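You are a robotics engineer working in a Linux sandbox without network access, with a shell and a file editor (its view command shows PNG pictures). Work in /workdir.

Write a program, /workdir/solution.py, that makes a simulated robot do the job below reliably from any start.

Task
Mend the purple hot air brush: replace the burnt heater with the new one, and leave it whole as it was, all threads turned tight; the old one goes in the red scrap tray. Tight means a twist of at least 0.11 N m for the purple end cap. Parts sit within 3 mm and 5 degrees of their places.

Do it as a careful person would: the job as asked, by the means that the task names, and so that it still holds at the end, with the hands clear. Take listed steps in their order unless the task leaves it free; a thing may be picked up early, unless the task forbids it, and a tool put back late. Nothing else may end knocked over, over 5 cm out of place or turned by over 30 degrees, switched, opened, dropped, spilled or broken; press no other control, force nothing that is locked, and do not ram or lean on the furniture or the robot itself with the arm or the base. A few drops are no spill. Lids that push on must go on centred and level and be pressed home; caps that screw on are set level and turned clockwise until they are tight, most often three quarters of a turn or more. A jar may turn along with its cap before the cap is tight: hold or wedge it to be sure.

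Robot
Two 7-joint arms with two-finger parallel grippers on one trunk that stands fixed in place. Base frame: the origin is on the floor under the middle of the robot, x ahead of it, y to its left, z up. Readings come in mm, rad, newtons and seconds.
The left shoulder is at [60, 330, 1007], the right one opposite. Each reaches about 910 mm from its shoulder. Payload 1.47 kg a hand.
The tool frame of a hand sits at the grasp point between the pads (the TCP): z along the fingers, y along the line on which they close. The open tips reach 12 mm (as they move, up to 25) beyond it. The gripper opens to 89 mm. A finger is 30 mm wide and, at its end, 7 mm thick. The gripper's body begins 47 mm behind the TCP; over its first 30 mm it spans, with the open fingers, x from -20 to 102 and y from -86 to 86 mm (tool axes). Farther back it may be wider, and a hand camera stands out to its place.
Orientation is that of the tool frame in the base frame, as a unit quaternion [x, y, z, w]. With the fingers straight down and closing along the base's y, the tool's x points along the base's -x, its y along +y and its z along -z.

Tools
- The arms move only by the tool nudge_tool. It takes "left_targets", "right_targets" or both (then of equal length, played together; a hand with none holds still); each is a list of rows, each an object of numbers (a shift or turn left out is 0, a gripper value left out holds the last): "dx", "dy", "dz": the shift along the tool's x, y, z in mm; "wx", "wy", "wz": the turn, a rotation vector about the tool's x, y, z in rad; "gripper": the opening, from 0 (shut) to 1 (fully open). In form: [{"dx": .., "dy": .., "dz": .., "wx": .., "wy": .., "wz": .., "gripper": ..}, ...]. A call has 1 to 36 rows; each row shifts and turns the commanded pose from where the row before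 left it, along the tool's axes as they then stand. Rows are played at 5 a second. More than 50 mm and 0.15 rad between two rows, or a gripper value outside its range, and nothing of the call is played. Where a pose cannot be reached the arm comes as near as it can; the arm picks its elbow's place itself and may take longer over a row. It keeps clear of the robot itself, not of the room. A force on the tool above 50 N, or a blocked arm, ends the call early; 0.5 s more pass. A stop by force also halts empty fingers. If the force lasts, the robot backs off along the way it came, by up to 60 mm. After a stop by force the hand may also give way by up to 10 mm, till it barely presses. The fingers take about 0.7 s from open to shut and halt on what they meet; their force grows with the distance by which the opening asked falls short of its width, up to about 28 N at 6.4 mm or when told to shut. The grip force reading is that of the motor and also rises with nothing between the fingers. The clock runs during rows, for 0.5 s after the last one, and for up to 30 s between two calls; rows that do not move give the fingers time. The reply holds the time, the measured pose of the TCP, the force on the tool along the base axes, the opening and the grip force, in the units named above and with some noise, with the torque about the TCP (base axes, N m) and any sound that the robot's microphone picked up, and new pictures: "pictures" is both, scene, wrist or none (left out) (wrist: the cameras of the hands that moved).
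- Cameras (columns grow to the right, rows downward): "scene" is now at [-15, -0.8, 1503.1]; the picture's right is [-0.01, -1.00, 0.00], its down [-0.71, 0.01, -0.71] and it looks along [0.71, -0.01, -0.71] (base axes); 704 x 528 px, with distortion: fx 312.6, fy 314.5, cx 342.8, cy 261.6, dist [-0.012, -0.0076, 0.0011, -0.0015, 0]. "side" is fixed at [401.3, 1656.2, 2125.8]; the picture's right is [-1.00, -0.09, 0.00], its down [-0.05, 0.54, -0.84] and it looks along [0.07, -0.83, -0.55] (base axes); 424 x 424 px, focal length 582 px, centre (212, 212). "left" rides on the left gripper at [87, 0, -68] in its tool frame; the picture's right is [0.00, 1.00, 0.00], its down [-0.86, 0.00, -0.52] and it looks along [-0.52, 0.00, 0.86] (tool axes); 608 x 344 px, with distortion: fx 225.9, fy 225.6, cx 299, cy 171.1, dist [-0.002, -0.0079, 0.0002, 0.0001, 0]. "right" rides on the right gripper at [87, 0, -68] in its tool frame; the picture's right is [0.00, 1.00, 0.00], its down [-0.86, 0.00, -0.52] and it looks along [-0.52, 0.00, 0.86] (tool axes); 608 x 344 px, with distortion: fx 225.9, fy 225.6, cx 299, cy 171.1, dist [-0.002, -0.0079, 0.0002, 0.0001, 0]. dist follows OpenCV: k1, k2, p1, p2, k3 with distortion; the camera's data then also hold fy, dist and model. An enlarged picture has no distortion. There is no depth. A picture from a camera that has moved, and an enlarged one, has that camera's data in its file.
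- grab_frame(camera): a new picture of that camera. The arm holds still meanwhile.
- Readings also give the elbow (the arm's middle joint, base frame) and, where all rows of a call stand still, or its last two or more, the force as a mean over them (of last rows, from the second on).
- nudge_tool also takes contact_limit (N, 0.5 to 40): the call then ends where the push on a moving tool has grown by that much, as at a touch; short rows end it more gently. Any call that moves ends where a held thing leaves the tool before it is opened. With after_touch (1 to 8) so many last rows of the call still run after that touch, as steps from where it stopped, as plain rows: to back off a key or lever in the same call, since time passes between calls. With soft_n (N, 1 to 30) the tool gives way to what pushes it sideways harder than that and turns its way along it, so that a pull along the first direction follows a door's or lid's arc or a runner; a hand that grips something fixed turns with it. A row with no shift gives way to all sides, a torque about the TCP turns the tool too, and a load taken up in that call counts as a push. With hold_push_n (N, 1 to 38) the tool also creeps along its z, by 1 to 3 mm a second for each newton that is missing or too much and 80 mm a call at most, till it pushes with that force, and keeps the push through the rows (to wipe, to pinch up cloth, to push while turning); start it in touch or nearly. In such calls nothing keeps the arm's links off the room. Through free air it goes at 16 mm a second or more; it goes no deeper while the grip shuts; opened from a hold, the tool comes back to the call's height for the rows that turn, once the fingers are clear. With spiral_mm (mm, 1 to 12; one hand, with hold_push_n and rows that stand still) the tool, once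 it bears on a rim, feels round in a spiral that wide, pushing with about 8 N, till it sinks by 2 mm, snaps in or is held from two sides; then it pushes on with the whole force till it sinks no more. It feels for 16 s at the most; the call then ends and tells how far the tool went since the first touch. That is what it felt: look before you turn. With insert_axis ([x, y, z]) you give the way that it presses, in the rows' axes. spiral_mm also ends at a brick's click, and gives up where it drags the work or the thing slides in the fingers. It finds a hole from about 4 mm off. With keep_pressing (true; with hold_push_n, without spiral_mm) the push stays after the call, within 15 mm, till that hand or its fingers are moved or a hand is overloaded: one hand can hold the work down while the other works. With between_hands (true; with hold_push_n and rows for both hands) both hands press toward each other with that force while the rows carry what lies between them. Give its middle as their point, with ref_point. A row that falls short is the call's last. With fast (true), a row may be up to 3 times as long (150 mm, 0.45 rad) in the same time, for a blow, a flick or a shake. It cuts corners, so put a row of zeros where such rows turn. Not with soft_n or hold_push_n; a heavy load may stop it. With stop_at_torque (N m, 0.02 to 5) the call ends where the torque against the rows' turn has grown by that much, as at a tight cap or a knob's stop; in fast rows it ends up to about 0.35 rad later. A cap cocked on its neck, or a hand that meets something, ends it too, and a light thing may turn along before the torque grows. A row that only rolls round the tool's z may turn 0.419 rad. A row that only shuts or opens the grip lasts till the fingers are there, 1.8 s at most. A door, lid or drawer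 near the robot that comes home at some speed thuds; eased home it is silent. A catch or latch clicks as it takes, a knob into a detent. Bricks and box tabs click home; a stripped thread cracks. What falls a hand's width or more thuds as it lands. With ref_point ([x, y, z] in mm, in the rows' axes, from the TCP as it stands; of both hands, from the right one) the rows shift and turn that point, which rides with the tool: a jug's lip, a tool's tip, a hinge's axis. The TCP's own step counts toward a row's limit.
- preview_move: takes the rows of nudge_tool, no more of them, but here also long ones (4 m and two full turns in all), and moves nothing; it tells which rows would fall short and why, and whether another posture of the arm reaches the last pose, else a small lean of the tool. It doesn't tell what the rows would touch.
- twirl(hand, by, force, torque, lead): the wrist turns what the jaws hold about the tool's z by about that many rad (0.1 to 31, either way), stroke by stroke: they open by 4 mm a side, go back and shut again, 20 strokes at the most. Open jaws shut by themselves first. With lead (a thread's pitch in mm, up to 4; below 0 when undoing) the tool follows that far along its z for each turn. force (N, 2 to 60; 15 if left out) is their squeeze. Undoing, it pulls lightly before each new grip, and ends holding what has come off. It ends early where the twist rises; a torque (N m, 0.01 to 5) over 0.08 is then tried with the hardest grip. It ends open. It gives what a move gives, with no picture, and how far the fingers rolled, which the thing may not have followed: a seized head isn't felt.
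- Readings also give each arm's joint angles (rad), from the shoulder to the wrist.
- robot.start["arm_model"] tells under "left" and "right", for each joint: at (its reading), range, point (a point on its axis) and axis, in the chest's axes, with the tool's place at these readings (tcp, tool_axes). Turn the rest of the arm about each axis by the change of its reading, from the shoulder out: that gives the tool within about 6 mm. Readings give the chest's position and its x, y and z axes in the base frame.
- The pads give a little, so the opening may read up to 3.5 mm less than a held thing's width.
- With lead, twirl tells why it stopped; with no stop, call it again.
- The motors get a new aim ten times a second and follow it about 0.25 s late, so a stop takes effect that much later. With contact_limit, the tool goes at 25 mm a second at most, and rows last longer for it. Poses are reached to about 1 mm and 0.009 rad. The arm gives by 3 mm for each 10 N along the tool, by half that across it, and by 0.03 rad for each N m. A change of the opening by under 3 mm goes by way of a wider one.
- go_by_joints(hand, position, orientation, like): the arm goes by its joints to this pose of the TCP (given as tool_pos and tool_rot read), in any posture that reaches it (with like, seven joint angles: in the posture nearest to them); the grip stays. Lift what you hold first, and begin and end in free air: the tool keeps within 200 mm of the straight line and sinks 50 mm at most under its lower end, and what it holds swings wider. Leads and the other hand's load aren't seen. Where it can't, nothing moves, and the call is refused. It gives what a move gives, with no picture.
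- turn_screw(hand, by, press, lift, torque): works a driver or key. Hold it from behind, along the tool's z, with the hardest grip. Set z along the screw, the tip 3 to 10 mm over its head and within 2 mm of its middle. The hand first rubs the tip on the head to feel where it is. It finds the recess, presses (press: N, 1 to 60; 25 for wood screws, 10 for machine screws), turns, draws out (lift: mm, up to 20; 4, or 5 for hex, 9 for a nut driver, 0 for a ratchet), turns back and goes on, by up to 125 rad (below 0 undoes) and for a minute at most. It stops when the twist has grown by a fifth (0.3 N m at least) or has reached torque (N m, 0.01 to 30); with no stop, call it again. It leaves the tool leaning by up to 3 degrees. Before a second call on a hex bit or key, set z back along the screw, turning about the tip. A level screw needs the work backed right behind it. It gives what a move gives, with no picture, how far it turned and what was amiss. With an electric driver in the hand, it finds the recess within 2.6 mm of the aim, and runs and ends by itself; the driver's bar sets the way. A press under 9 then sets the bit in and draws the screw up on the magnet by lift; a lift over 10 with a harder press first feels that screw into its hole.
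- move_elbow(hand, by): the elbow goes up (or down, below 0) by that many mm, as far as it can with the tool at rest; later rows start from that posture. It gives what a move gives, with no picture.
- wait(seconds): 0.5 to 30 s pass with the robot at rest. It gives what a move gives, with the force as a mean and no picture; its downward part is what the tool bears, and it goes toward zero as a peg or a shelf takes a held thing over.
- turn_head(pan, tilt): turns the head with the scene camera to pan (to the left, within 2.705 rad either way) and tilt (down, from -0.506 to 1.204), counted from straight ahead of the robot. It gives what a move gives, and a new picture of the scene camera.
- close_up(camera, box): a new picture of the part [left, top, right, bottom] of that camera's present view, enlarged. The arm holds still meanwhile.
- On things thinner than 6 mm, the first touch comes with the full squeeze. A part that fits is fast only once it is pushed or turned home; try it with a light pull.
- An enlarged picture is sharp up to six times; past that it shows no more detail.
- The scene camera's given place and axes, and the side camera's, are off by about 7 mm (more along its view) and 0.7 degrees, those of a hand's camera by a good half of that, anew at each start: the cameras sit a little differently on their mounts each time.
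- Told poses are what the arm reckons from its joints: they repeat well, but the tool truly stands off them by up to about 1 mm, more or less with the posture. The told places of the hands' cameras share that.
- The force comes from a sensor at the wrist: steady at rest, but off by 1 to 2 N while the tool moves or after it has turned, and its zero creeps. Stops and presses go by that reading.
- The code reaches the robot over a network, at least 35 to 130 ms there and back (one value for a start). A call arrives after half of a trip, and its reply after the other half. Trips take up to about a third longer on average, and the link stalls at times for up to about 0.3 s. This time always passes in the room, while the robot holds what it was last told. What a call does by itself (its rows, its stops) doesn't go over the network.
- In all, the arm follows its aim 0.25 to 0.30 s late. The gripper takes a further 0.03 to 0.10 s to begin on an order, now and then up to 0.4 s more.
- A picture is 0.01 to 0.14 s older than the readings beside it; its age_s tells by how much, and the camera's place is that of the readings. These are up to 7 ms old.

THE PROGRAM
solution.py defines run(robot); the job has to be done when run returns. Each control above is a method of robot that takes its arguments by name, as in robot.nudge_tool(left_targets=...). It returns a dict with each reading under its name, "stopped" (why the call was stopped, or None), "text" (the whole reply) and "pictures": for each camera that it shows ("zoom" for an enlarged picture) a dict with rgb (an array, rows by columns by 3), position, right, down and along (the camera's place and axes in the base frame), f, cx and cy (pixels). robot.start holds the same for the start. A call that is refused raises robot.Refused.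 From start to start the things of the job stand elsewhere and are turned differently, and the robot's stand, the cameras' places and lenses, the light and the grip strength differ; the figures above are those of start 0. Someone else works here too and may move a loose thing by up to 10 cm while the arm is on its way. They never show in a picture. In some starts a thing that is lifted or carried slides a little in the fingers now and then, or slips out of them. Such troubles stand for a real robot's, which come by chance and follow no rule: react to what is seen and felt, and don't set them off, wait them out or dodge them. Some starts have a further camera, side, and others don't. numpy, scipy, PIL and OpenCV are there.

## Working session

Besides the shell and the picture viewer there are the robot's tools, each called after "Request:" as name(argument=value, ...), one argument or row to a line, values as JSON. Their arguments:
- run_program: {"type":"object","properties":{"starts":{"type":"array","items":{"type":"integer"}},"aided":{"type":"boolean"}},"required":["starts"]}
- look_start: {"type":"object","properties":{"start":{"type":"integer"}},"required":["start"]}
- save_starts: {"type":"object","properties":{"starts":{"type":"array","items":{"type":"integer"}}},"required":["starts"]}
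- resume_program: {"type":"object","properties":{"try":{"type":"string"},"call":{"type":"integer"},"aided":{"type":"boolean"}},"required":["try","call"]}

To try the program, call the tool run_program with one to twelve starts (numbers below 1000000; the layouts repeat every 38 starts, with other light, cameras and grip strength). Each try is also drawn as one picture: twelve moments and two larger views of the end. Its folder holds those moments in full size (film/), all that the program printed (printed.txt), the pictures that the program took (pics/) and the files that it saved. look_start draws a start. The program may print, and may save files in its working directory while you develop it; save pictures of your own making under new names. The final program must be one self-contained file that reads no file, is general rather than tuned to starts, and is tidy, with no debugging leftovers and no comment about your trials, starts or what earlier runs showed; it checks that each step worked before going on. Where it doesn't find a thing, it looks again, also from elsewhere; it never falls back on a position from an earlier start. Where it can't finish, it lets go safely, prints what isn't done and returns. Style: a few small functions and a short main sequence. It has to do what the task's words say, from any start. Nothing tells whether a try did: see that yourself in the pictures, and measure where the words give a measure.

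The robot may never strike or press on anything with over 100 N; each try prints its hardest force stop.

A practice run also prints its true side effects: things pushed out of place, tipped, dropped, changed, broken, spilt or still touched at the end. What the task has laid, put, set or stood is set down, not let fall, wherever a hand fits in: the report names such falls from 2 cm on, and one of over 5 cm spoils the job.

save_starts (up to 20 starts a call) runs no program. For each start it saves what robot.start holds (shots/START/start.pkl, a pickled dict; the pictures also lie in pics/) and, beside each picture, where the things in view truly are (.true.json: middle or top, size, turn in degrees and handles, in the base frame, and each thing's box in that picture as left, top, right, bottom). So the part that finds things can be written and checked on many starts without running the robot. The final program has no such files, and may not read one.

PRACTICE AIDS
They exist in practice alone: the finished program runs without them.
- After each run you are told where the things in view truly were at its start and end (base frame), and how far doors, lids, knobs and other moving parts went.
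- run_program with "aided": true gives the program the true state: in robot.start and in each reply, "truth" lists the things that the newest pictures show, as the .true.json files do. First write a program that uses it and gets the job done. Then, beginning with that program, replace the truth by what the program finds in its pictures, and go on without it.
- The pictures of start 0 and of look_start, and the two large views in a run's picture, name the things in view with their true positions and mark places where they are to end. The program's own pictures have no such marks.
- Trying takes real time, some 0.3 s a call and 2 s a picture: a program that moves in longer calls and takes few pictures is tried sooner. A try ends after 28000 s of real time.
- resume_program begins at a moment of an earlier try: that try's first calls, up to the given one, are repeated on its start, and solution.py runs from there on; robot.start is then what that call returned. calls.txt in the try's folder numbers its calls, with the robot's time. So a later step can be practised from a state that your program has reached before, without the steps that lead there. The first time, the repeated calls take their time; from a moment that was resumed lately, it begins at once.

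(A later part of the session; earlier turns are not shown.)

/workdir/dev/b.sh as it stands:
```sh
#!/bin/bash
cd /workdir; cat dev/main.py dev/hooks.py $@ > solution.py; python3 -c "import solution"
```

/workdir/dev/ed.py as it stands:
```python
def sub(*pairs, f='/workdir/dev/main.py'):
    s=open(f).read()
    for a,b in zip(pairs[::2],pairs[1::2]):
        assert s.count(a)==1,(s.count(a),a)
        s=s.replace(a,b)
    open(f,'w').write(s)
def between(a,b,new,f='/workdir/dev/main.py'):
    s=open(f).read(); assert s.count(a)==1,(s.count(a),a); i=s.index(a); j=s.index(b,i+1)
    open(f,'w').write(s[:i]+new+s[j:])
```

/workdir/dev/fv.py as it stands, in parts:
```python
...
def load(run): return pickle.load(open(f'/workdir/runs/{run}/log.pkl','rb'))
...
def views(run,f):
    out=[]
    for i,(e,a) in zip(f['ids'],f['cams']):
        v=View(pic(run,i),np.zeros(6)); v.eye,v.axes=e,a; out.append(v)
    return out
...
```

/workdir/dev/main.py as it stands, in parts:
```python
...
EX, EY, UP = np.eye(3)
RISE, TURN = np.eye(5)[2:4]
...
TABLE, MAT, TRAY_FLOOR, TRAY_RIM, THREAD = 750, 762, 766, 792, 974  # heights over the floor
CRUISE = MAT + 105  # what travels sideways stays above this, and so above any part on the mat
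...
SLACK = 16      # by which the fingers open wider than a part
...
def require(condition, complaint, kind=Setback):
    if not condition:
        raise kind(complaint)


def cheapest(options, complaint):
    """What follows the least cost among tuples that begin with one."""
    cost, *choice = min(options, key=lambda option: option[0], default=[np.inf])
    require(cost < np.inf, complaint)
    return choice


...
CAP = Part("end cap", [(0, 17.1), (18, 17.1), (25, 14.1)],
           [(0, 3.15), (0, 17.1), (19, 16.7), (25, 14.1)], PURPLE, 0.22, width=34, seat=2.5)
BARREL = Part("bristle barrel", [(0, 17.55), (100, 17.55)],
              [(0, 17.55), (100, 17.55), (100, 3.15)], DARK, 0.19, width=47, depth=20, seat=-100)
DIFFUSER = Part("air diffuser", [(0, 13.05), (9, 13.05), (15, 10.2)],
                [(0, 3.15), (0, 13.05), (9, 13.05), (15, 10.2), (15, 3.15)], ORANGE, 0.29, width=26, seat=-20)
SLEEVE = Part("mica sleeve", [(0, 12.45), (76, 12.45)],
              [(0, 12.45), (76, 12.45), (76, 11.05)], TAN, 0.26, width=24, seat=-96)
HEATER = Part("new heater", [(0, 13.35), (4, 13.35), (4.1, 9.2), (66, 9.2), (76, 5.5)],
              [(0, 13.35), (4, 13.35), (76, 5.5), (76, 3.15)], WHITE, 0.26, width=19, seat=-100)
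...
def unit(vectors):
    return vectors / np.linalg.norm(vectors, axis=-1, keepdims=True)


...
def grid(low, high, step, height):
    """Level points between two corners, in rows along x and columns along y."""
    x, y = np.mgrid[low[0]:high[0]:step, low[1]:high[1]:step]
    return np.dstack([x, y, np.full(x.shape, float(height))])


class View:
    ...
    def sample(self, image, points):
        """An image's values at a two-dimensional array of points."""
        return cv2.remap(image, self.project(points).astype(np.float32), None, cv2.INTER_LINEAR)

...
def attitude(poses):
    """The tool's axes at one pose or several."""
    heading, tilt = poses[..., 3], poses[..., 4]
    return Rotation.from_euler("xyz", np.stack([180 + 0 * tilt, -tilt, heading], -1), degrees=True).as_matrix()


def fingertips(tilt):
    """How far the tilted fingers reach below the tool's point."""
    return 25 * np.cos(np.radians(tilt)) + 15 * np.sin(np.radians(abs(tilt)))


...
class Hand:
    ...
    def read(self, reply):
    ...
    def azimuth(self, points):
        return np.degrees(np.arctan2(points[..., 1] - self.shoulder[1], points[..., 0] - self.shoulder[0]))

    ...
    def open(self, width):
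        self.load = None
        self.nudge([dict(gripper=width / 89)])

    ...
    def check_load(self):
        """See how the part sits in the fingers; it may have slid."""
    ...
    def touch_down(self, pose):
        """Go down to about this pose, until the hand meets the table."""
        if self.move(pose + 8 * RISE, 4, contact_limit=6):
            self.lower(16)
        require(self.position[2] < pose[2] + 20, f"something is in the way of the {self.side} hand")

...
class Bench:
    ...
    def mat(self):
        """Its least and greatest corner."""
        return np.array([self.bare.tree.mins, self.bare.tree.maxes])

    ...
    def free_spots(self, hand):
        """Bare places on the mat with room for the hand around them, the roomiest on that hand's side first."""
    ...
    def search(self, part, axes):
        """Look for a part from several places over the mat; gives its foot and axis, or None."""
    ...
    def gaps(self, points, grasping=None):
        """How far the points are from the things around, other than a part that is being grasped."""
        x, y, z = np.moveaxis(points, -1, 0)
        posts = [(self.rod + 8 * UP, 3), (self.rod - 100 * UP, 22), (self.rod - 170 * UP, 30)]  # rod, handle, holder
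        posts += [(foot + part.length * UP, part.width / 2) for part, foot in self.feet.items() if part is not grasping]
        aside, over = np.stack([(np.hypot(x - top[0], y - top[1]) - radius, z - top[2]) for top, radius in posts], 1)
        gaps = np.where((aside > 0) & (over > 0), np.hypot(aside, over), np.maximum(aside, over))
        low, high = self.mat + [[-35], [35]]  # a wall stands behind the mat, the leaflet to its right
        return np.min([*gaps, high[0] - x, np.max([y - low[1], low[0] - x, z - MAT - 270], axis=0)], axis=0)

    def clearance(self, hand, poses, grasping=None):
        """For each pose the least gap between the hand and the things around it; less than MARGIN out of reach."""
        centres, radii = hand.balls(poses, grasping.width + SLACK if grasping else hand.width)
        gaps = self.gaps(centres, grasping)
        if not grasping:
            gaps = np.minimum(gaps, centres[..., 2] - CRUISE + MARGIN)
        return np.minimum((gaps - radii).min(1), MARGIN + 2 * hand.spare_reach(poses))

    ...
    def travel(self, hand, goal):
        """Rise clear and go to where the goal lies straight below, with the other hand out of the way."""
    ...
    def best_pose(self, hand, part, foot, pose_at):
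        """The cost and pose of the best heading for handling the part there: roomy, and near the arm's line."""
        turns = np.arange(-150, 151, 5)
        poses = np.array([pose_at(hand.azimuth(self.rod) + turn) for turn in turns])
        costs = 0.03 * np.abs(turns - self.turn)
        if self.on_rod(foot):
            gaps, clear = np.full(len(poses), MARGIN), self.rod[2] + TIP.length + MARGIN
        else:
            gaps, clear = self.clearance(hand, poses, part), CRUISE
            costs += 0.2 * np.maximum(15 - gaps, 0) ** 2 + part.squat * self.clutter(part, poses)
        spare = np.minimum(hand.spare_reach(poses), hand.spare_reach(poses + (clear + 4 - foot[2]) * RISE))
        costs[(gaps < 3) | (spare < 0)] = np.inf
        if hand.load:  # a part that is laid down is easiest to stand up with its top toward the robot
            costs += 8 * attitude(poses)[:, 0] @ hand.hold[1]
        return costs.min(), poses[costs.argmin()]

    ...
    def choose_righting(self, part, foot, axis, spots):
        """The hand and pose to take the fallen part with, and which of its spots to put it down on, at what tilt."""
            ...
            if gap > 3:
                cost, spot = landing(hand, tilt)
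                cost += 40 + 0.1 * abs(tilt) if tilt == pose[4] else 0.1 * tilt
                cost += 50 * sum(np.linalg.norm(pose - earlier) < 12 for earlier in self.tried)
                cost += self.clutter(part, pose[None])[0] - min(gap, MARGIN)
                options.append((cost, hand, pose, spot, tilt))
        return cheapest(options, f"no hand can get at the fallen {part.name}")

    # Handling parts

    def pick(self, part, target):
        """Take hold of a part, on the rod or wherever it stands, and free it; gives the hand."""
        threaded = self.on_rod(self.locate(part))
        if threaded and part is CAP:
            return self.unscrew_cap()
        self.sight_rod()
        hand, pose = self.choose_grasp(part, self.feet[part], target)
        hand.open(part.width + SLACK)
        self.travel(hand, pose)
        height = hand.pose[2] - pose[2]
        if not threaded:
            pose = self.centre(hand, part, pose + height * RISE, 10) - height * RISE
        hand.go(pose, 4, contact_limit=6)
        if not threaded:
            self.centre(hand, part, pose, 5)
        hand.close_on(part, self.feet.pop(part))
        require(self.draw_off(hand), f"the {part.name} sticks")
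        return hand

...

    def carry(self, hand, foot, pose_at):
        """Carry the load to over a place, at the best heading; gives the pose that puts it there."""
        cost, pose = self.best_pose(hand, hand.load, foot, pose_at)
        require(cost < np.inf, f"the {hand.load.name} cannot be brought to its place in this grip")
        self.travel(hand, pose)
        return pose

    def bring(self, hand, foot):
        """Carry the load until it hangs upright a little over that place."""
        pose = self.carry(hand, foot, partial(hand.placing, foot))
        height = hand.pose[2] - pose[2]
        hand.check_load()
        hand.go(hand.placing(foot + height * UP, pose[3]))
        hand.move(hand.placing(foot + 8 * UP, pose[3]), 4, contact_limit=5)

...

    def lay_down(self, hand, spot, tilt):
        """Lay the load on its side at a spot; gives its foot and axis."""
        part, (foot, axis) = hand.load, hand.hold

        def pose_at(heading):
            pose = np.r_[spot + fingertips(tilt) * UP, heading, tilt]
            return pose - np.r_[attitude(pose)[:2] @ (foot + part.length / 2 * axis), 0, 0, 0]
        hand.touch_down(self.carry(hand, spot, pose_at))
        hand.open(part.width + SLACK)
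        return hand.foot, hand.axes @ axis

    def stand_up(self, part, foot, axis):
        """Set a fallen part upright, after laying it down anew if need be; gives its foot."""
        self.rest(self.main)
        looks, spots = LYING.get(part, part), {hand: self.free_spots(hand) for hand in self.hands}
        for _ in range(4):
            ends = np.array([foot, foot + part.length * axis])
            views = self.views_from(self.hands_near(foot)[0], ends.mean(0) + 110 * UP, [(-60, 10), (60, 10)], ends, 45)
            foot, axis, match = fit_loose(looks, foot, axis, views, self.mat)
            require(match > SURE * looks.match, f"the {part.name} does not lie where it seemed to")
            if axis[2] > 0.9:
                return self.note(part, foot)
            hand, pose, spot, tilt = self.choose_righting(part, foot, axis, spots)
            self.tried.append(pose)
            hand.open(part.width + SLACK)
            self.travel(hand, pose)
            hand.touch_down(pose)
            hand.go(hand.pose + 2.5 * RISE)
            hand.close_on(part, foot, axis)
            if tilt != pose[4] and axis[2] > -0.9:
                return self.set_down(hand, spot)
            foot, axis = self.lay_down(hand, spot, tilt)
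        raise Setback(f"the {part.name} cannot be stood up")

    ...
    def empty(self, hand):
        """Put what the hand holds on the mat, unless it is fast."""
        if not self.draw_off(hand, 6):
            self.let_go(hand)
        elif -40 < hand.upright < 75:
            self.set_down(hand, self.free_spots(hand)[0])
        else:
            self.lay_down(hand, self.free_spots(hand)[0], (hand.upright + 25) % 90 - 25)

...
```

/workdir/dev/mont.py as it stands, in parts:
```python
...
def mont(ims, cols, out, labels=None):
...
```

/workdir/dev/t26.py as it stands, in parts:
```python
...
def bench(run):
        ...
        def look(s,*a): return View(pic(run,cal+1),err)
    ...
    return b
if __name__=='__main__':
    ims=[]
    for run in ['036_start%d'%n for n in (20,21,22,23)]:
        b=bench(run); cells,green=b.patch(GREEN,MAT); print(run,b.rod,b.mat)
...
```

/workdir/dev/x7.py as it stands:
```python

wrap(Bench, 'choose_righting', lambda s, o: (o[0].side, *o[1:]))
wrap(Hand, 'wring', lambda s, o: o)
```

View /workdir/dev/m.png

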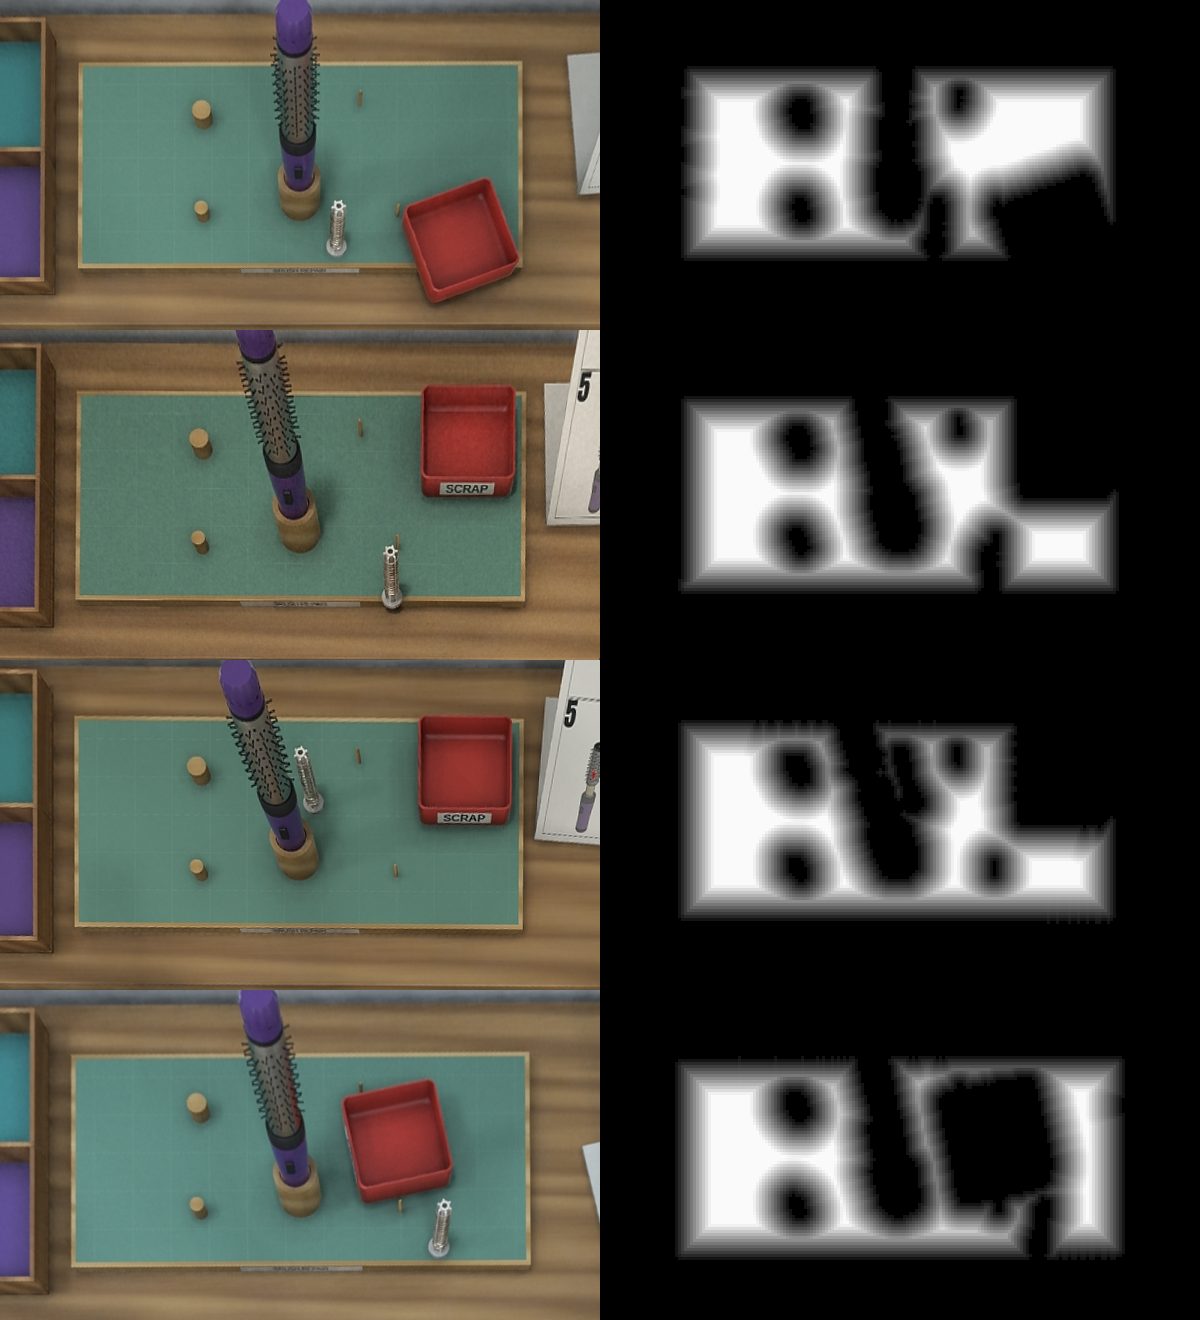

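```bash
cd /workdir/dev; cat > /tmp/e.py <<'E'
import sys; sys.path.insert(0,'/workdir/dev')
from ed import *
between('    def lay_down(self, hand, spot, tilt):','    def stand_up(','''    def lay_down(self, hand, spots, tilt):
        """Lay the load on its side at one of the spots; gives its foot and axis."""
        pose = self.choose_lying(hand, spots, tilt)
        self.travel(hand, pose)
        hand.touch_down(pose)
        hand.open(hand.load.width + SLACK)
        return hand.foot, hand.axes @ hand.hold[1]

''')
sub('''    # Handling parts
''','''    def choose_lying(self, hand, spots, tilt):
        """The pose that lays the load on bare mat, with room to take it again from its upper end."""
        part = hand.load
        poses = np.array([np.r_[spot + fingertips(tilt) * UP, hand.azimuth(spot) + turn, tilt]
                          for spot in spots[::len(spots) // 80 + 1] for turn in range(-135, 136, 15)])
        axes = attitude(poses) @ hand.hold[1]
        bare = self.bare(poses[:, :3] + np.linspace(-axes, axes, 5) * part.length / 2).min(0)
        regrips = np.c_[poses[:, :3], np.degrees(np.arctan2(-axes[:, 1], -axes[:, 0])), np.full(len(poses), 55)]
        later = np.max([self.clearance(either, regrips, part) for either in self.hands], axis=0)
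        poses[:, :2] -= attitude(poses)[:, :2] @ ((1, part.length / 2) @ hand.hold)
        gaps = np.min([self.clearance(hand, poses + lift * RISE, part) for lift in (0, CRUISE - MAT)], axis=0)
        costs = (np.clip([25 - gaps, 25 - later, 15 + part.radius - bare], 0, 40) ** 2).sum(0)
        costs += 0.1 * np.linalg.norm(poses - hand.pose, axis=1)
        return cheapest(zip(costs[gaps > 3], poses[gaps > 3]), f"there is no room to lay down the {part.name}")[0]

    # Handling parts
''',
'''        if hand.load:  # a part that is laid down is easiest to stand up with its top toward the robot
            costs += 8 * attitude(poses)[:, 0] @ hand.hold[1]
''','',
'self.lay_down(hand, spot, tilt)','self.lay_down(hand, spots[hand], tilt)',
'self.lay_down(hand, self.free_spots(hand)[0], ','self.lay_down(hand, self.free_spots(hand), ')
between('    def carry(self','        height = hand.pose[2] - pose[2]\n        hand.check_load()','''    def bring(self, hand, foot):
        """Carry the load until it hangs upright a little over that place."""
        cost, pose = self.best_pose(hand, hand.load, foot, partial(hand.placing, foot))
        require(cost < np.inf, f"the {hand.load.name} cannot be brought to its place in this grip")
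        self.travel(hand, pose)
''')
E
python3 /tmp/e.py; cat > t27.py <<'E'
from t26 import *
import time
def sim(b,part,foot,axis,verbose=False):
    b.tried=[]
    for h in b.hands: h.load=None
    spots={h:b.free_spots(h) for h in b.hands}
    for n in range(5):
        try: h,pose,spot,tilt=b.choose_righting(part,foot,axis,spots)
        except Setback: return -n-1
        if verbose: print(h.side,pose,spot,tilt)
        if tilt!=pose[4]: return n
        h.load=part; h.hold=np.array([foot-pose[:3],axis])@attitude(pose)*(1,0,1); h.aim=(pose[:3],attitude(pose)); h.position=pose[:3]; h.roll=pose[3]-h.azimuth(pose)
        t=time.time()
        try: p=b.choose_lying(h,spots[h],tilt)
        except Setback: return -9
        foot,axis=p[:3]+attitude(p)@h.hold[0],attitude(p)@h.hold[1]; h.load=None; foot[2]=MAT+part.radius
        if verbose: print(' lay',p,foot,axis,round(time.time()-t,1))
    return 9
def work(a):
    run,seed=a; b=bench(run); rng=np.random.default_rng(seed); out=[]
    parts=[CAP,BARREL,DIFFUSER,SLEEVE,HEATER]
    for _ in range(6):
        k=rng.integers(5); part=parts[k]; b.feet={}
        for h in b.hands: h.load=None
        for p in parts[:k]: b.feet[p]=b.free_spots(b.main)[0]
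        while True:
            c=rng.uniform(*b.mat); yaw=rng.uniform(0,7); axis=np.array([np.cos(yaw),np.sin(yaw),0])
            pts=c+np.linspace(-axis,axis,5)*part.length/2
            if b.bare(pts).min()>part.radius and b.gaps(pts+10*UP).min()>part.radius: break
        out.append(sim(b,part,pts[0]+part.radius*UP,axis))
    return out
if __name__=='__main__':
    b=bench('036_start20'); b.feet={CAP:np.array([566,-157,762.]),HEATER:np.array([455,-60,762.])}
    for foot,top in (((601,-257),(531,-327)),((642,-164),(634,-263)),((654,-166),(620,-260)),((690,-95),(652,-187))):
        print('=>',sim(b,BARREL,np.r_[foot,785.5],unit(np.r_[np.subtract(top,foot),0]),True))
    from multiprocessing import Pool; from collections import Counter
    with Pool(6) as p: print(Counter(sum(p.map(work,[('036_start%d'%n,s) for n in (20,21,22,23,24,25,26,27,456,457,458,460) for s in (n,)]),[])))
E
time OMP_NUM_THREADS=1 python3 t27.py
```

```text
right [ 586.71 -271.29  792.62   45.    -20.  ] [ 609.4 -233.7  762. ] -20
 lay [492.57 172.68 790.62 -83.89 -20.  ] [494.72 152.58 785.5 ] [-0.11  0.99 -0.  ] 0.2
left [486.26 231.6  790.63 -83.89  55.  ] [481.4 214.3 762. ] -35
=> 1
right [ 636.91 -227.01  792.62   85.38  -20.  ] [ 609.4 -233.7  762. ] -20
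 lay [497.77 217.08 790.62 -54.71 -20.  ] [534.29 165.49 785.5 ] [-0.58  0.82 -0.  ] 0.2
left [488.38 230.35 790.63 -54.71  55.  ] [481.4 214.3 762. ] -35
=> 1
right [ 632.5  -225.44  792.62   70.11  -20.  ] [ 609.4 -233.7  762. ] -20
 lay [497.77 217.08 790.62 -54.71 -20.  ] [534.29 165.49 785.5 ] [-0.58  0.82 -0.  ] 0.2
left [488.38 230.35 790.63 -54.71  55.  ] [481.4 214.3 762. ] -35
=> 1
=> -1
Counter({0: 34, 1: 27, -1: 11})
real	0m39.583s
user	1m11.723s
sys	0m1.470s
```

```bash
cd /workdir/dev; ls ../runs | awk -F_start '{print $1, $2, $2%38}' | sort -k3,3n -k1,1r | awk '!s[$3]++' | tr '\n' ';'; cat > t28.py <<'E'
from t26 import *
import os
best={}
for d in sorted(os.listdir('../runs')):
    if os.path.exists(f'../runs/{d}/log.pkl') and "calibrate ('scene'" in open(f'../runs/{d}/printed.txt').read(): best[int(re.search(r'start(\d+)',d).group(1))%38]=d
ims=[];L=[]
for k,run in sorted(best.items()):
    try: b=bench(run)
    except Exception as e: print(run,e); continue
    v=b.head.look(); m=b.mat
    c=grid((m[1,0]-30,m[0,1]-100,0),(m[1,0]+130,m[0,1]+700,0),2,MAT)
    im=v.sample(v.rgb,c)[::-1,::-1,::-1].copy(); im[35,::6]=(0,0,255)
    ims.append(im); L.append(str(k))
mont(ims,3,'m.png',L)
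E
python3 t28.py
```

```text
036 456 0;036 457 1;036 458 2;035 421 3;036 460 4;035 423 5;034 386 6;035 425 7;034 388 8;035 427 9;035 428 10;035 429 11;035 430 12;035 431 13;035 432 14;035 433 15;033 358 16;035 435 17;034 398 18;035 437 19;036 20 20;036 21 21;036 22 22;036 23 23;036 24 24;036 25 25;036 26 26;036 27 27;
```

View /workdir/dev/m.png

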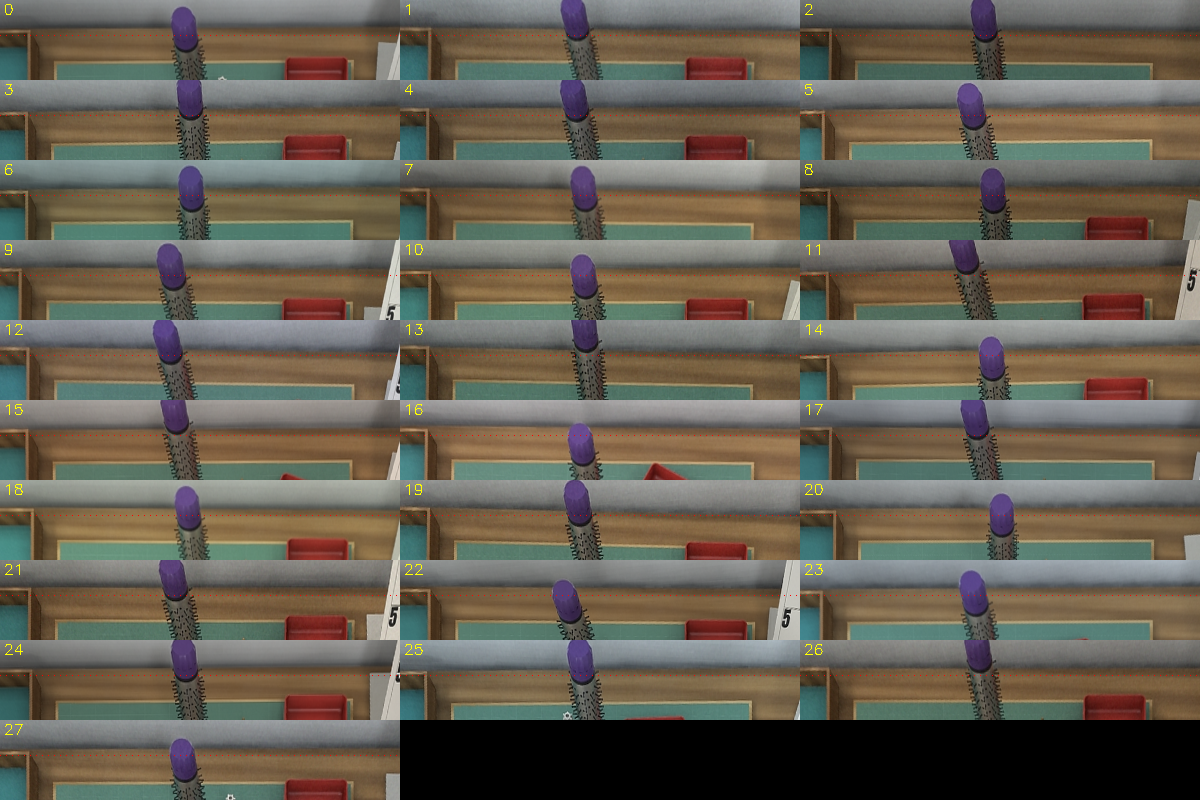

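```bash
cd /workdir/dev; python3 - <<'E'
import json,glob
for f in sorted(glob.glob('/workdir/shots/*/pics/000_scene.true.json'))[:2]:
    d=json.load(open(f)); d=d if isinstance(d,list) else d.get('things',d)
    for t in d: print({k:v for k,v in t.items() if k in('name','centre','size','top','yaw')})
    print()
E
cat > t29.py <<'E'
from t26 import *
# wall/table edge through calibrated hand camera views
for run,ids in (('036_start20',(71,72,73)),):
    b=bench(run); L=load(run); ims=[]
    for i in ids:
        f=next(f for f in L['fits'] if i in f['ids']); v=views(run,f)[f['ids'].index(i)]
        c=grid((b.mat[1,0]-100,-300,0),(b.mat[1,0]+150,0,0),0.75,TABLE)
        im=v.sample(v.rgb,c)[::-1,::-1,::-1].copy()
        for d in (0,60,80): im[int((150-d)/.75),::4]=(0,0,255)
        ims.append(im)
    mont(ims,3,'m.png',['']*3)
E
python3 t29.py
```

```text
{'name': 'bristle barrel', 'centre': [570.0, 90.0, 924.0], 'size': [47.0, 47.0, 100.0], 'yaw': -90.0}
{'name': 'new heater', 'centre': [644.0, 48.0, 800.0], 'size': [27.0, 26.0, 76.0], 'yaw': 112.0}
{'name': 'purple end cap', 'centre': [570.0, 90.0, 987.0], 'size': [34.0, 34.0, 25.0], 'yaw': -90.0}
{'name': 'scrap', 'top': [675.0, -130.0, 766.0], 'size': [114.0, 114.0], 'yaw': -90.0}

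{'name': 'bristle barrel', 'centre': [620.0, 140.0, 924.0], 'size': [47.0, 47.0, 100.0], 'yaw': -90.0}
{'name': 'new heater', 'centre': [557.0, 11.0, 800.0], 'size': [27.0, 26.0, 76.0], 'yaw': 168.0}
{'name': 'purple end cap', 'centre': [620.0, 140.0, 987.0], 'size': [34.0, 34.0, 25.0], 'yaw': -90.0}
{'name': 'scrap', 'top': [725.0, -80.0, 766.0], 'size': [114.0, 114.0], 'yaw': -90.0}
```

View /workdir/dev/m.png

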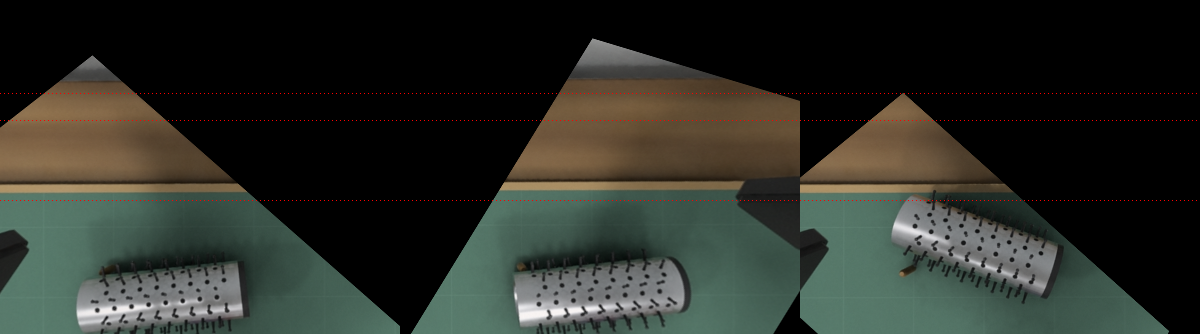

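```bash
cd /workdir/dev; python3 - <<'E'
from ed import *
sub("self.mat + [[-35], [35]]","self.mat + [[-35], [65]]")
sub("out.append(sim(b,part,pts[0]+part.radius*UP,axis))","out.append(sim(b,part,pts[0]+part.radius*UP,axis))\n        if out[-1] not in (0,1): print(run,out[-1],part.name,b.rod[:2].round(),(c-b.rod)[:2].round(),round(np.degrees(yaw)),{p.name[:3]:(f-b.rod)[:2].round().tolist() for p,f in b.feet.items()})","range(6):","range(16):",f='t27.py')
E
time OMP_NUM_THREADS=1 python3 t27.py
```

```text
right [ 588.27 -269.73  793.15   45.    -30.  ] [ 609.4 -233.7  762. ] -30
 lay [605.51  69.4  791.15 -51.08 -30.  ] [616.81  55.4  785.5 ] [-0.63  0.78 -0.  ] 0.1
left [566.89 117.23 790.63 -51.08  55.  ] [481.4 214.3 762. ] -35
=> 1
right [ 636.91 -227.01  792.62   85.38  -20.  ] [ 609.4 -233.7  762. ] -20
 lay [497.77 217.08 790.62 -54.71 -20.  ] [534.29 165.49 785.5 ] [-0.58  0.82 -0.  ] 0.1
left [488.38 230.35 790.63 -54.71  55.  ] [481.4 214.3 762. ] -35
=> 1
right [ 632.5  -225.44  792.62   70.11  -20.  ] [ 609.4 -233.7  762. ] -20
 lay [497.77 217.08 790.62 -54.71 -20.  ] [534.29 165.49 785.5 ] [-0.58  0.82 -0.  ] 0.1
left [488.38 230.35 790.63 -54.71  55.  ] [481.4 214.3 762. ] -35
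=> 1
right [ 664.04 -157.85  789.   -112.44    0.  ] [585.4 -97.7 762. ] 0
 lay [548.98 167.75 787.   104.23   0.  ] [565.69 101.83 785.5 ] [-0.25  0.97 -0.  ] 0.1
left [546.16 178.86 790.63 -75.77  55.  ] [481.4 214.3 762. ] -35
=> 1
036_start24 -1 air diffuser [620.  90.] [117. 184.] 228 {'end': [-42.0, 196.0], 'bri': [42.0, 224.0]}
036_start24 -1 air diffuser [620.  90.] [ 165. -128.] 102 {'end': [-42.0, 196.0], 'bri': [42.0, 224.0]}
036_start24 -1 air diffuser [620.  90.] [-49.  43.] 205 {'end': [-42.0, 196.0], 'bri': [42.0, 224.0]}
036_start457 2 mica sleeve [620. 140.] [102. 192.] 72 {'end': [-38.0, 188.0], 'bri': [42.0, 228.0], 'air': [46.0, 140.0]}
036_start457 -1 air diffuser [620. 140.] [ -41. -276.] 364 {'end': [-38.0, 188.0], 'bri': [42.0, 228.0]}
036_start457 -1 end cap [620. 140.] [ 85. -48.] 134 {}
036_start23 -1 new heater [521. 139.] [ 144. -250.] 64 {'end': [-50.0, 192.0], 'bri': [30.0, 232.0], 'air': [38.0, 144.0], 'mic': [114.0, 192.0]}
036_start23 -1 mica sleeve [521. 139.] [ 39. 114.] 355 {'end': [-50.0, 192.0], 'bri': [30.0, 232.0], 'air': [38.0, 144.0]}
036_start23 -1 new heater [521. 139.] [ 77. 251.] 141 {'end': [-50.0, 192.0], 'bri': [30.0, 232.0], 'air': [38.0, 144.0], 'mic': [114.0, 192.0]}
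036_start23 -1 new heater [521. 139.] [ 63. 119.] 251 {'end': [-50.0, 192.0], 'bri': [30.0, 232.0], 'air': [38.0, 144.0], 'mic': [114.0, 192.0]}
036_start27 -1 new heater [520.  91.] [24. 86.] 318 {'end': [-42.0, 228.0], 'bri': [30.0, 176.0], 'air': [102.0, 228.0], 'mic': [66.0, 100.0]}
036_start27 -1 mica sleeve [520.  91.] [ 51. 139.] 13 {'end': [-42.0, 228.0], 'bri': [30.0, 176.0], 'air': [102.0, 228.0]}
036_start27 -1 new heater [520.  91.] [ 79. 258.] 216 {'end': [-42.0, 228.0], 'bri': [30.0, 176.0], 'air': [102.0, 228.0], 'mic': [66.0, 100.0]}
036_start21 -1 mica sleeve [620. 139.] [45. 96.] 8 {'end': [-42.0, 192.0], 'bri': [42.0, 164.0], 'air': [106.0, 228.0]}
036_start21 -1 new heater [620. 139.] [ 63. -75.] 138 {'end': [-42.0, 192.0], 'bri': [42.0, 164.0], 'air': [106.0, 228.0], 'mic': [-50.0, 96.0]}
036_start21 -1 end cap [620. 139.] [ 123. -128.] 72 {}
036_start21 2 bristle barrel [620. 139.] [ 14. -87.] 170 {'end': [-42.0, 192.0]}
036_start458 -1 mica sleeve [620.  89.] [ 23. 228.] 398 {'end': [-38.0, 228.0], 'bri': [34.0, 176.0], 'air': [106.0, 228.0]}
036_start458 -1 air diffuser [620.  89.] [-61. 199.] 270 {'end': [-38.0, 228.0], 'bri': [34.0, 176.0]}
036_start458 -1 air diffuser [620.  89.] [ 56. 107.] 238 {'end': [-38.0, 228.0], 'bri': [34.0, 176.0]}
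036_start458 -1 air diffuser [620.  89.] [145. 185.] 4 {'end': [-38.0, 228.0], 'bri': [34.0, 176.0]}
036_start458 -1 new heater [620.  89.] [ -8. 236.] 89 {'end': [-38.0, 228.0], 'bri': [34.0, 176.0], 'air': [106.0, 228.0], 'mic': [122.0, 76.0]}
036_start25 -1 air diffuser [619.  90.] [ 128. -210.] 239 {'end': [-42.0, 228.0], 'bri': [30.0, 176.0]}
036_start25 -1 mica sleeve [619.  90.] [  75. -261.] 28 {'end': [-42.0, 228.0], 'bri': [30.0, 176.0], 'air': [102.0, 228.0]}
036_start26 -1 end cap [670. 139.] [160. 263.] 282 {}
036_start26 2 new heater [670. 139.] [ 41. 242.] 378 {'end': [-42.0, 192.0], 'bri': [42.0, 164.0], 'air': [106.0, 228.0], 'mic': [86.0, 84.0]}
036_start26 -1 end cap [670. 139.] [160. 159.] 255 {}
036_start20 -1 air diffuser [519. -10.] [ 148. -252.] 300 {'end': [46.0, -148.0], 'bri': [90.0, -224.0]}
036_start460 2 mica sleeve [620. 140.] [ 43. -93.] 370 {'end': [-42.0, 192.0], 'bri': [42.0, 164.0], 'air': [106.0, 228.0]}
036_start460 -1 mica sleeve [620. 140.] [ 69. 219.] 101 {'end': [-42.0, 192.0], 'bri': [42.0, 164.0], 'air': [106.0, 228.0]}
036_start460 -1 new heater [620. 140.] [ 59. 203.] 167 {'end': [-42.0, 192.0], 'bri': [42.0, 164.0], 'air': [106.0, 228.0], 'mic': [74.0, 92.0]}
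036_start460 2 air diffuser [620. 140.] [  85. -126.] 347 {'end': [-42.0, 192.0], 'bri': [42.0, 164.0]}
036_start22 -1 new heater [520. 190.] [112. 218.] 383 {'end': [-38.0, 184.0], 'bri': [46.0, 140.0], 'air': [38.0, 228.0], 'mic': [122.0, 192.0]}
Counter({0: 91, 1: 68, -1: 28, 2: 5})
real	1m36.783s
user	3m2.222s
sys	0m2.917s
```

```bash
cd /workdir; echo "wrap(Bench, 'choose_lying', lambda s, o: o)" | tee -a dev/x7.py >> dev/x8.py; dev/b.sh dev/x8.py
```

```text
(no output)
```

Request:
run_program(
  starts=[58,96,59,60,61,62,63,64,65,494,496,499],
  aided=true,
)

```text
start 58: the program ran to its end; ended at 1398 s after 695 calls; force stops 0; side effects: none; picture: runs/037_start58/film.png
truly, at the start (base frame, mm): bristle barrel middle [520.0, -10.0, 924.0], turned -90.0 degrees; new heater middle [457.0, -59.0, 800.0], turned 36.0 degrees; purple end cap middle [520.0, -10.0, 987.0], turned -90.0 degrees; scrap top [454.0, -220.0, 766.0], turned 20.0 degrees
truly, at the end (base frame, mm): mica sleeve middle [473.0, 85.0, 800.0], turned 23.0 degrees; air diffuser middle [553.0, 163.0, 769.0], turned -154.0 degrees; bristle barrel middle [623.0, 57.0, 812.0], turned 13.0 degrees; new heater middle [622.0, 224.0, 800.0], turned -157.0 degrees; purple end cap middle [481.0, 220.0, 774.0], turned -9.0 degrees; burnt heater middle [780.0, 1.0, 761.0], turned 17.0 degrees; scrap top [727.0, 101.0, 773.0], turned 170.0 degrees; wooden linen sorter middle [575.0, 485.0, 766.0], turned -90.0 degrees

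start 96: the program ran to its end; ended at 2052 s after 1158 calls; force stops 0; side effects: none; picture: runs/037_start96/film.png
truly, at the start (base frame, mm): bristle barrel middle [520.0, -10.0, 924.0], turned -90.0 degrees; new heater middle [457.0, -59.0, 800.0], turned 36.0 degrees; purple end cap middle [520.0, -10.0, 987.0], turned -90.0 degrees; scrap top [454.0, -220.0, 766.0], turned 20.0 degrees
truly, at the end (base frame, mm): mica sleeve middle [575.0, 109.0, 800.0], turned -122.0 degrees; air diffuser middle [522.0, -207.0, 775.0], turned 31.0 degrees; bristle barrel middle [622.0, 214.0, 812.0], turned -148.0 degrees; new heater middle [476.0, 215.0, 800.0], turned -124.0 degrees; purple end cap middle [560.0, -153.0, 774.0], turned -159.0 degrees; burnt heater middle [456.0, -223.0, 804.0], turned -104.0 degrees; scrap top [450.0, -223.0, 766.0], turned 21.0 degrees; red scrap tray middle [450.0, -223.0, 777.0], turned 21.0 degrees; wooden linen sorter middle [575.0, 485.0, 766.0], turned -90.0 degrees

start 59: the program ran to its end; ended at 2115 s after 1177 calls; force stops 0; side effects: none; picture: runs/037_start59/film.png
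truly, at the start (base frame, mm): bristle barrel middle [620.0, 140.0, 924.0], turned -90.0 degrees; new heater middle [533.0, 17.0, 800.0], turned 41.0 degrees; purple end cap middle [620.0, 140.0, 987.0], turned -90.0 degrees; scrap top [725.0, -80.0, 766.0], turned -90.0 degrees
truly, at the end (base frame, mm): mica sleeve middle [610.0, 385.0, 800.0], turned 7.0 degrees; air diffuser middle [679.0, 248.0, 769.0], turned -64.0 degrees; bristle barrel middle [670.0, 362.0, 812.0], turned 56.0 degrees; new heater middle [583.0, 228.0, 800.0], turned -32.0 degrees; purple end cap middle [706.0, 121.0, 779.0], turned -113.0 degrees; burnt heater middle [734.0, -73.0, 804.0], turned 171.0 degrees; scrap top [725.0, -80.0, 766.0], turned -90.0 degrees

start 60: the program ran to its end; ended at 2700 s after 1539 calls; force stops 0; side effects: none; picture: runs/037_start60/film.png
truly, at the start (base frame, mm): bristle barrel middle [520.0, 190.0, 924.0], turned -90.0 degrees; new heater middle [594.0, 170.0, 800.0], turned 54.0 degrees; purple end cap middle [520.0, 190.0, 987.0], turned -90.0 degrees; scrap top [625.0, -30.0, 766.0], turned -90.0 degrees
truly, at the end (base frame, mm): mica sleeve middle [570.0, 329.0, 800.0], turned -141.0 degrees; air diffuser middle [620.0, 53.0, 775.0], turned 56.0 degrees; bristle barrel middle [482.0, 436.0, 812.0], turned -18.0 degrees; new heater middle [640.0, 433.0, 800.0], turned 72.0 degrees; purple end cap middle [493.0, 156.0, 779.0], turned 91.0 degrees; burnt heater middle [623.0, -19.0, 804.0], turned 159.0 degrees; scrap top [622.0, -21.0, 766.0], turned -91.0 degrees; purple brush handle middle [518.0, 200.0, 878.0], turned -91.0 degrees; brush leaflet middle [635.0, -343.0, 883.0], turned -94.0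 degrees

start 61: the program ran to its end; ended at 2101 s after 1099 calls; force stops 0; side effects: none; picture: runs/037_start61/film.png
truly, at the start (base frame, mm): bristle barrel middle [520.0, 140.0, 924.0], turned -90.0 degrees; new heater middle [452.0, -40.0, 800.0], turned -112.0 degrees; purple end cap middle [520.0, 140.0, 987.0], turned -90.0 degrees; scrap top [577.0, 14.0, 766.0], turned -168.0 degrees; purple brush handle middle [519.0, 140.0, 872.0], turned -90.0 degrees
truly, at the end (base frame, mm): mica sleeve middle [469.0, 237.0, 800.0], turned 117.0 degrees; air diffuser middle [663.0, 227.0, 769.0], turned 59.0 degrees; bristle barrel middle [555.0, 328.0, 812.0], turned -93.0 degrees; new heater middle [610.0, 118.0, 788.0], turned -163.0 degrees; purple end cap middle [402.0, 168.0, 762.0], turned 26.0 degrees; burnt heater middle [584.0, 12.0, 804.0], turned -91.0 degrees; scrap top [577.0, 14.0, 766.0], turned -168.0 degrees; brush leaflet middle [545.0, -458.0, 883.0], turned -77.0 degrees

start 62: the program ran to its end; ended at 1313 s after 663 calls; force stops 0; side effects: none; picture: runs/037_start62/film.png
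truly, at the start (base frame, mm): bristle barrel middle [620.0, 90.0, 924.0], turned -90.0 degrees; new heater middle [511.0, -70.0, 788.0], turned 146.0 degrees; purple end cap middle [620.0, 90.0, 987.0], turned -90.0 degrees; scrap top [725.0, -130.0, 766.0], turned -90.0 degrees
truly, at the end (base frame, mm): mica sleeve middle [566.0, 187.0, 800.0], turned 27.0 degrees; air diffuser middle [632.0, 172.0, 769.0], turned -107.0 degrees; bristle barrel middle [655.0, 278.0, 812.0], turned -84.0 degrees; new heater middle [574.0, 314.0, 800.0], turned 175.0 degrees; purple end cap middle [677.0, -17.0, 774.0], turned 75.0 degrees; burnt heater middle [726.0, -132.0, 804.0], turned 175.0 degrees; scrap top [725.0, -130.0, 766.0], turned -90.0 degrees

start 63: the program ran to its end; ended at 2011 s after 1157 calls; force stops 0; side effects: none; picture: runs/037_start63/film.png
truly, at the start (base frame, mm): bristle barrel middle [620.0, 90.0, 924.0], turned -90.0 degrees; new heater middle [701.0, 141.0, 800.0], turned 119.0 degrees; purple end cap middle [620.0, 90.0, 987.0], turned -90.0 degrees; scrap top [687.0, -16.0, 766.0], turned 92.0 degrees
truly, at the end (base frame, mm): mica sleeve middle [572.0, 188.0, 800.0], turned 102.0 degrees; air diffuser middle [581.0, 322.0, 769.0], turned -146.0 degrees; bristle barrel middle [650.0, 265.0, 812.0], turned -173.0 degrees; new heater middle [573.0, -139.0, 800.0], turned -136.0 degrees; purple end cap middle [598.0, 170.0, 779.0], turned -26.0 degrees; burnt heater middle [687.0, -15.0, 804.0], turned -110.0 degrees; scrap top [687.0, -16.0, 766.0], turned 92.0 degrees; brush leaflet middle [668.0, -482.0, 883.0], turned -107.0 degrees

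start 64: the program ran to its end; ended at 2463 s after 1504 calls; force stops 0; side effects: none; picture: runs/037_start64/film.png
truly, at the start (base frame, mm): bristle barrel middle [670.0, 140.0, 924.0], turned -90.0 degrees; new heater middle [635.0, 207.0, 800.0], turned 164.0 degrees; purple end cap middle [670.0, 140.0, 987.0], turned -90.0 degrees; scrap top [775.0, -80.0, 766.0], turned -90.0 degrees
truly, at the end (base frame, mm): mica sleeve middle [752.0, 150.0, 775.0], turned -152.0 degrees; air diffuser middle [663.0, 11.0, 775.0], turned -105.0 degrees; bristle barrel middle [711.0, 366.0, 812.0], turned -90.0 degrees; new heater middle [636.0, 205.0, 800.0], turned 164.0 degrees; purple end cap middle [626.0, -86.0, 774.0], turned 172.0 degrees; burnt heater middle [775.0, -82.0, 804.0], turned -170.0 degrees; scrap top [776.0, -81.0, 766.0], turned -90.0 degrees

start 65: the program ran to its end; ended at 2134 s after 1093 calls; force stops 0; side effects: hb tip on the floor; picture: runs/037_start65/film.png
truly, at the start (base frame, mm): bristle barrel middle [520.0, 90.0, 924.0], turned -90.0 degrees; new heater middle [605.0, 32.0, 800.0], turned -30.0 degrees; purple end cap middle [520.0, 90.0, 987.0], turned -90.0 degrees; scrap top [625.0, -130.0, 766.0], turned -90.0 degrees; purple brush handle middle [519.0, 90.0, 872.0], turned -90.0 degrees
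truly, at the end (base frame, mm): mica sleeve middle [481.0, -136.0, 800.0], turned 170.0 degrees; air diffuser middle [586.0, 161.0, 769.0], turned 93.0 degrees; bristle barrel middle [545.0, 258.0, 812.0], turned -27.0 degrees; new heater middle [662.0, 167.0, 800.0], turned -155.0 degrees; purple end cap middle [560.0, -53.0, 12.0], turned 57.0 degrees; burnt heater middle [632.0, -135.0, 804.0], turned 156.0 degrees; scrap top [629.0, -136.0, 766.0], turned -90.0 degrees; brush leaflet middle [635.0, -488.0, 883.0], turned -91.0 degrees

start 494: the program ran to its end; ended at 3000 s after 1537 calls; force stops 0; side effects: none; picture: runs/037_start494/film.png
truly, at the start (base frame, mm): bristle barrel middle [570.0, 90.0, 924.0], turned -90.0 degrees; new heater middle [644.0, 48.0, 800.0], turned 112.0 degrees; purple end cap middle [570.0, 90.0, 987.0], turned -90.0 degrees; scrap top [675.0, -130.0, 766.0], turned -90.0 degrees; purple brush handle middle [569.0, 90.0, 872.0], turned -90.0 degrees
truly, at the end (base frame, mm): mica sleeve middle [555.0, -15.0, 775.0], turned 116.0 degrees; air diffuser middle [612.0, 143.0, 769.0], turned -115.0 degrees; bristle barrel middle [606.0, 277.0, 812.0], turned -10.0 degrees; new heater middle [518.0, 183.0, 800.0], turned 173.0 degrees; purple end cap middle [524.0, 315.0, 774.0], turned 19.0 degrees; burnt heater middle [682.0, -140.0, 804.0], turned 170.0 degrees; scrap top [677.0, -132.0, 766.0], turned -90.0 degrees

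start 496: the program ran to its end; ended at 1345 s after 722 calls; force stops 0; side effects: none; picture: runs/037_start496/film.png
truly, at the start (base frame, mm): bristle barrel middle [620.0, 90.0, 924.0], turned -90.0 degrees; new heater middle [570.0, 8.0, 800.0], turned -144.0 degrees; purple end cap middle [620.0, 90.0, 987.0], turned -90.0 degrees; scrap top [671.0, -98.0, 766.0], turned -7.0 degrees
truly, at the end (base frame, mm): mica sleeve middle [565.0, 182.0, 800.0], turned -145.0 degrees; air diffuser middle [659.0, 344.0, 769.0], turned 2.0 degrees; bristle barrel middle [656.0, 258.0, 812.0], turned -96.0 degrees; new heater middle [720.0, 34.0, 800.0], turned -161.0 degrees; purple end cap middle [575.0, 325.0, 774.0], turned -156.0 degrees; burnt heater middle [664.0, -100.0, 804.0], turned -165.0 degrees; scrap top [663.0, -103.0, 766.0], turned -7.0 degrees; brush leaflet middle [655.0, -496.0, 883.0], turned -85.0 degrees

start 499: the program ran to its end; ended at 2008 s after 1086 calls; force stops 0; side effects: none; picture: runs/037_start499/film.png
truly, at the start (base frame, mm): bristle barrel middle [570.0, 140.0, 924.0], turned -90.0 degrees; new heater middle [619.0, 209.0, 800.0], turned -84.0 degrees; purple end cap middle [570.0, 140.0, 987.0], turned -90.0 degrees; scrap top [602.0, -42.0, 766.0], turned -155.0 degrees
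truly, at the end (base frame, mm): mica sleeve middle [532.0, -88.0, 800.0], turned -93.0 degrees; air diffuser middle [524.0, 38.0, 769.0], turned -14.0 degrees; bristle barrel middle [625.0, 362.0, 812.0], turned -106.0 degrees; new heater middle [526.0, 235.0, 800.0], turned -164.0 degrees; purple end cap middle [203.0, 66.0, 63.0], turned 160.0 degrees; burnt heater middle [611.0, -54.0, 804.0], turned 178.0 degrees; scrap top [609.0, -55.0, 766.0], turned -151.0 degrees; brush leaflet middle [618.0, -410.0, 883.0], turned -75.0 degrees
```

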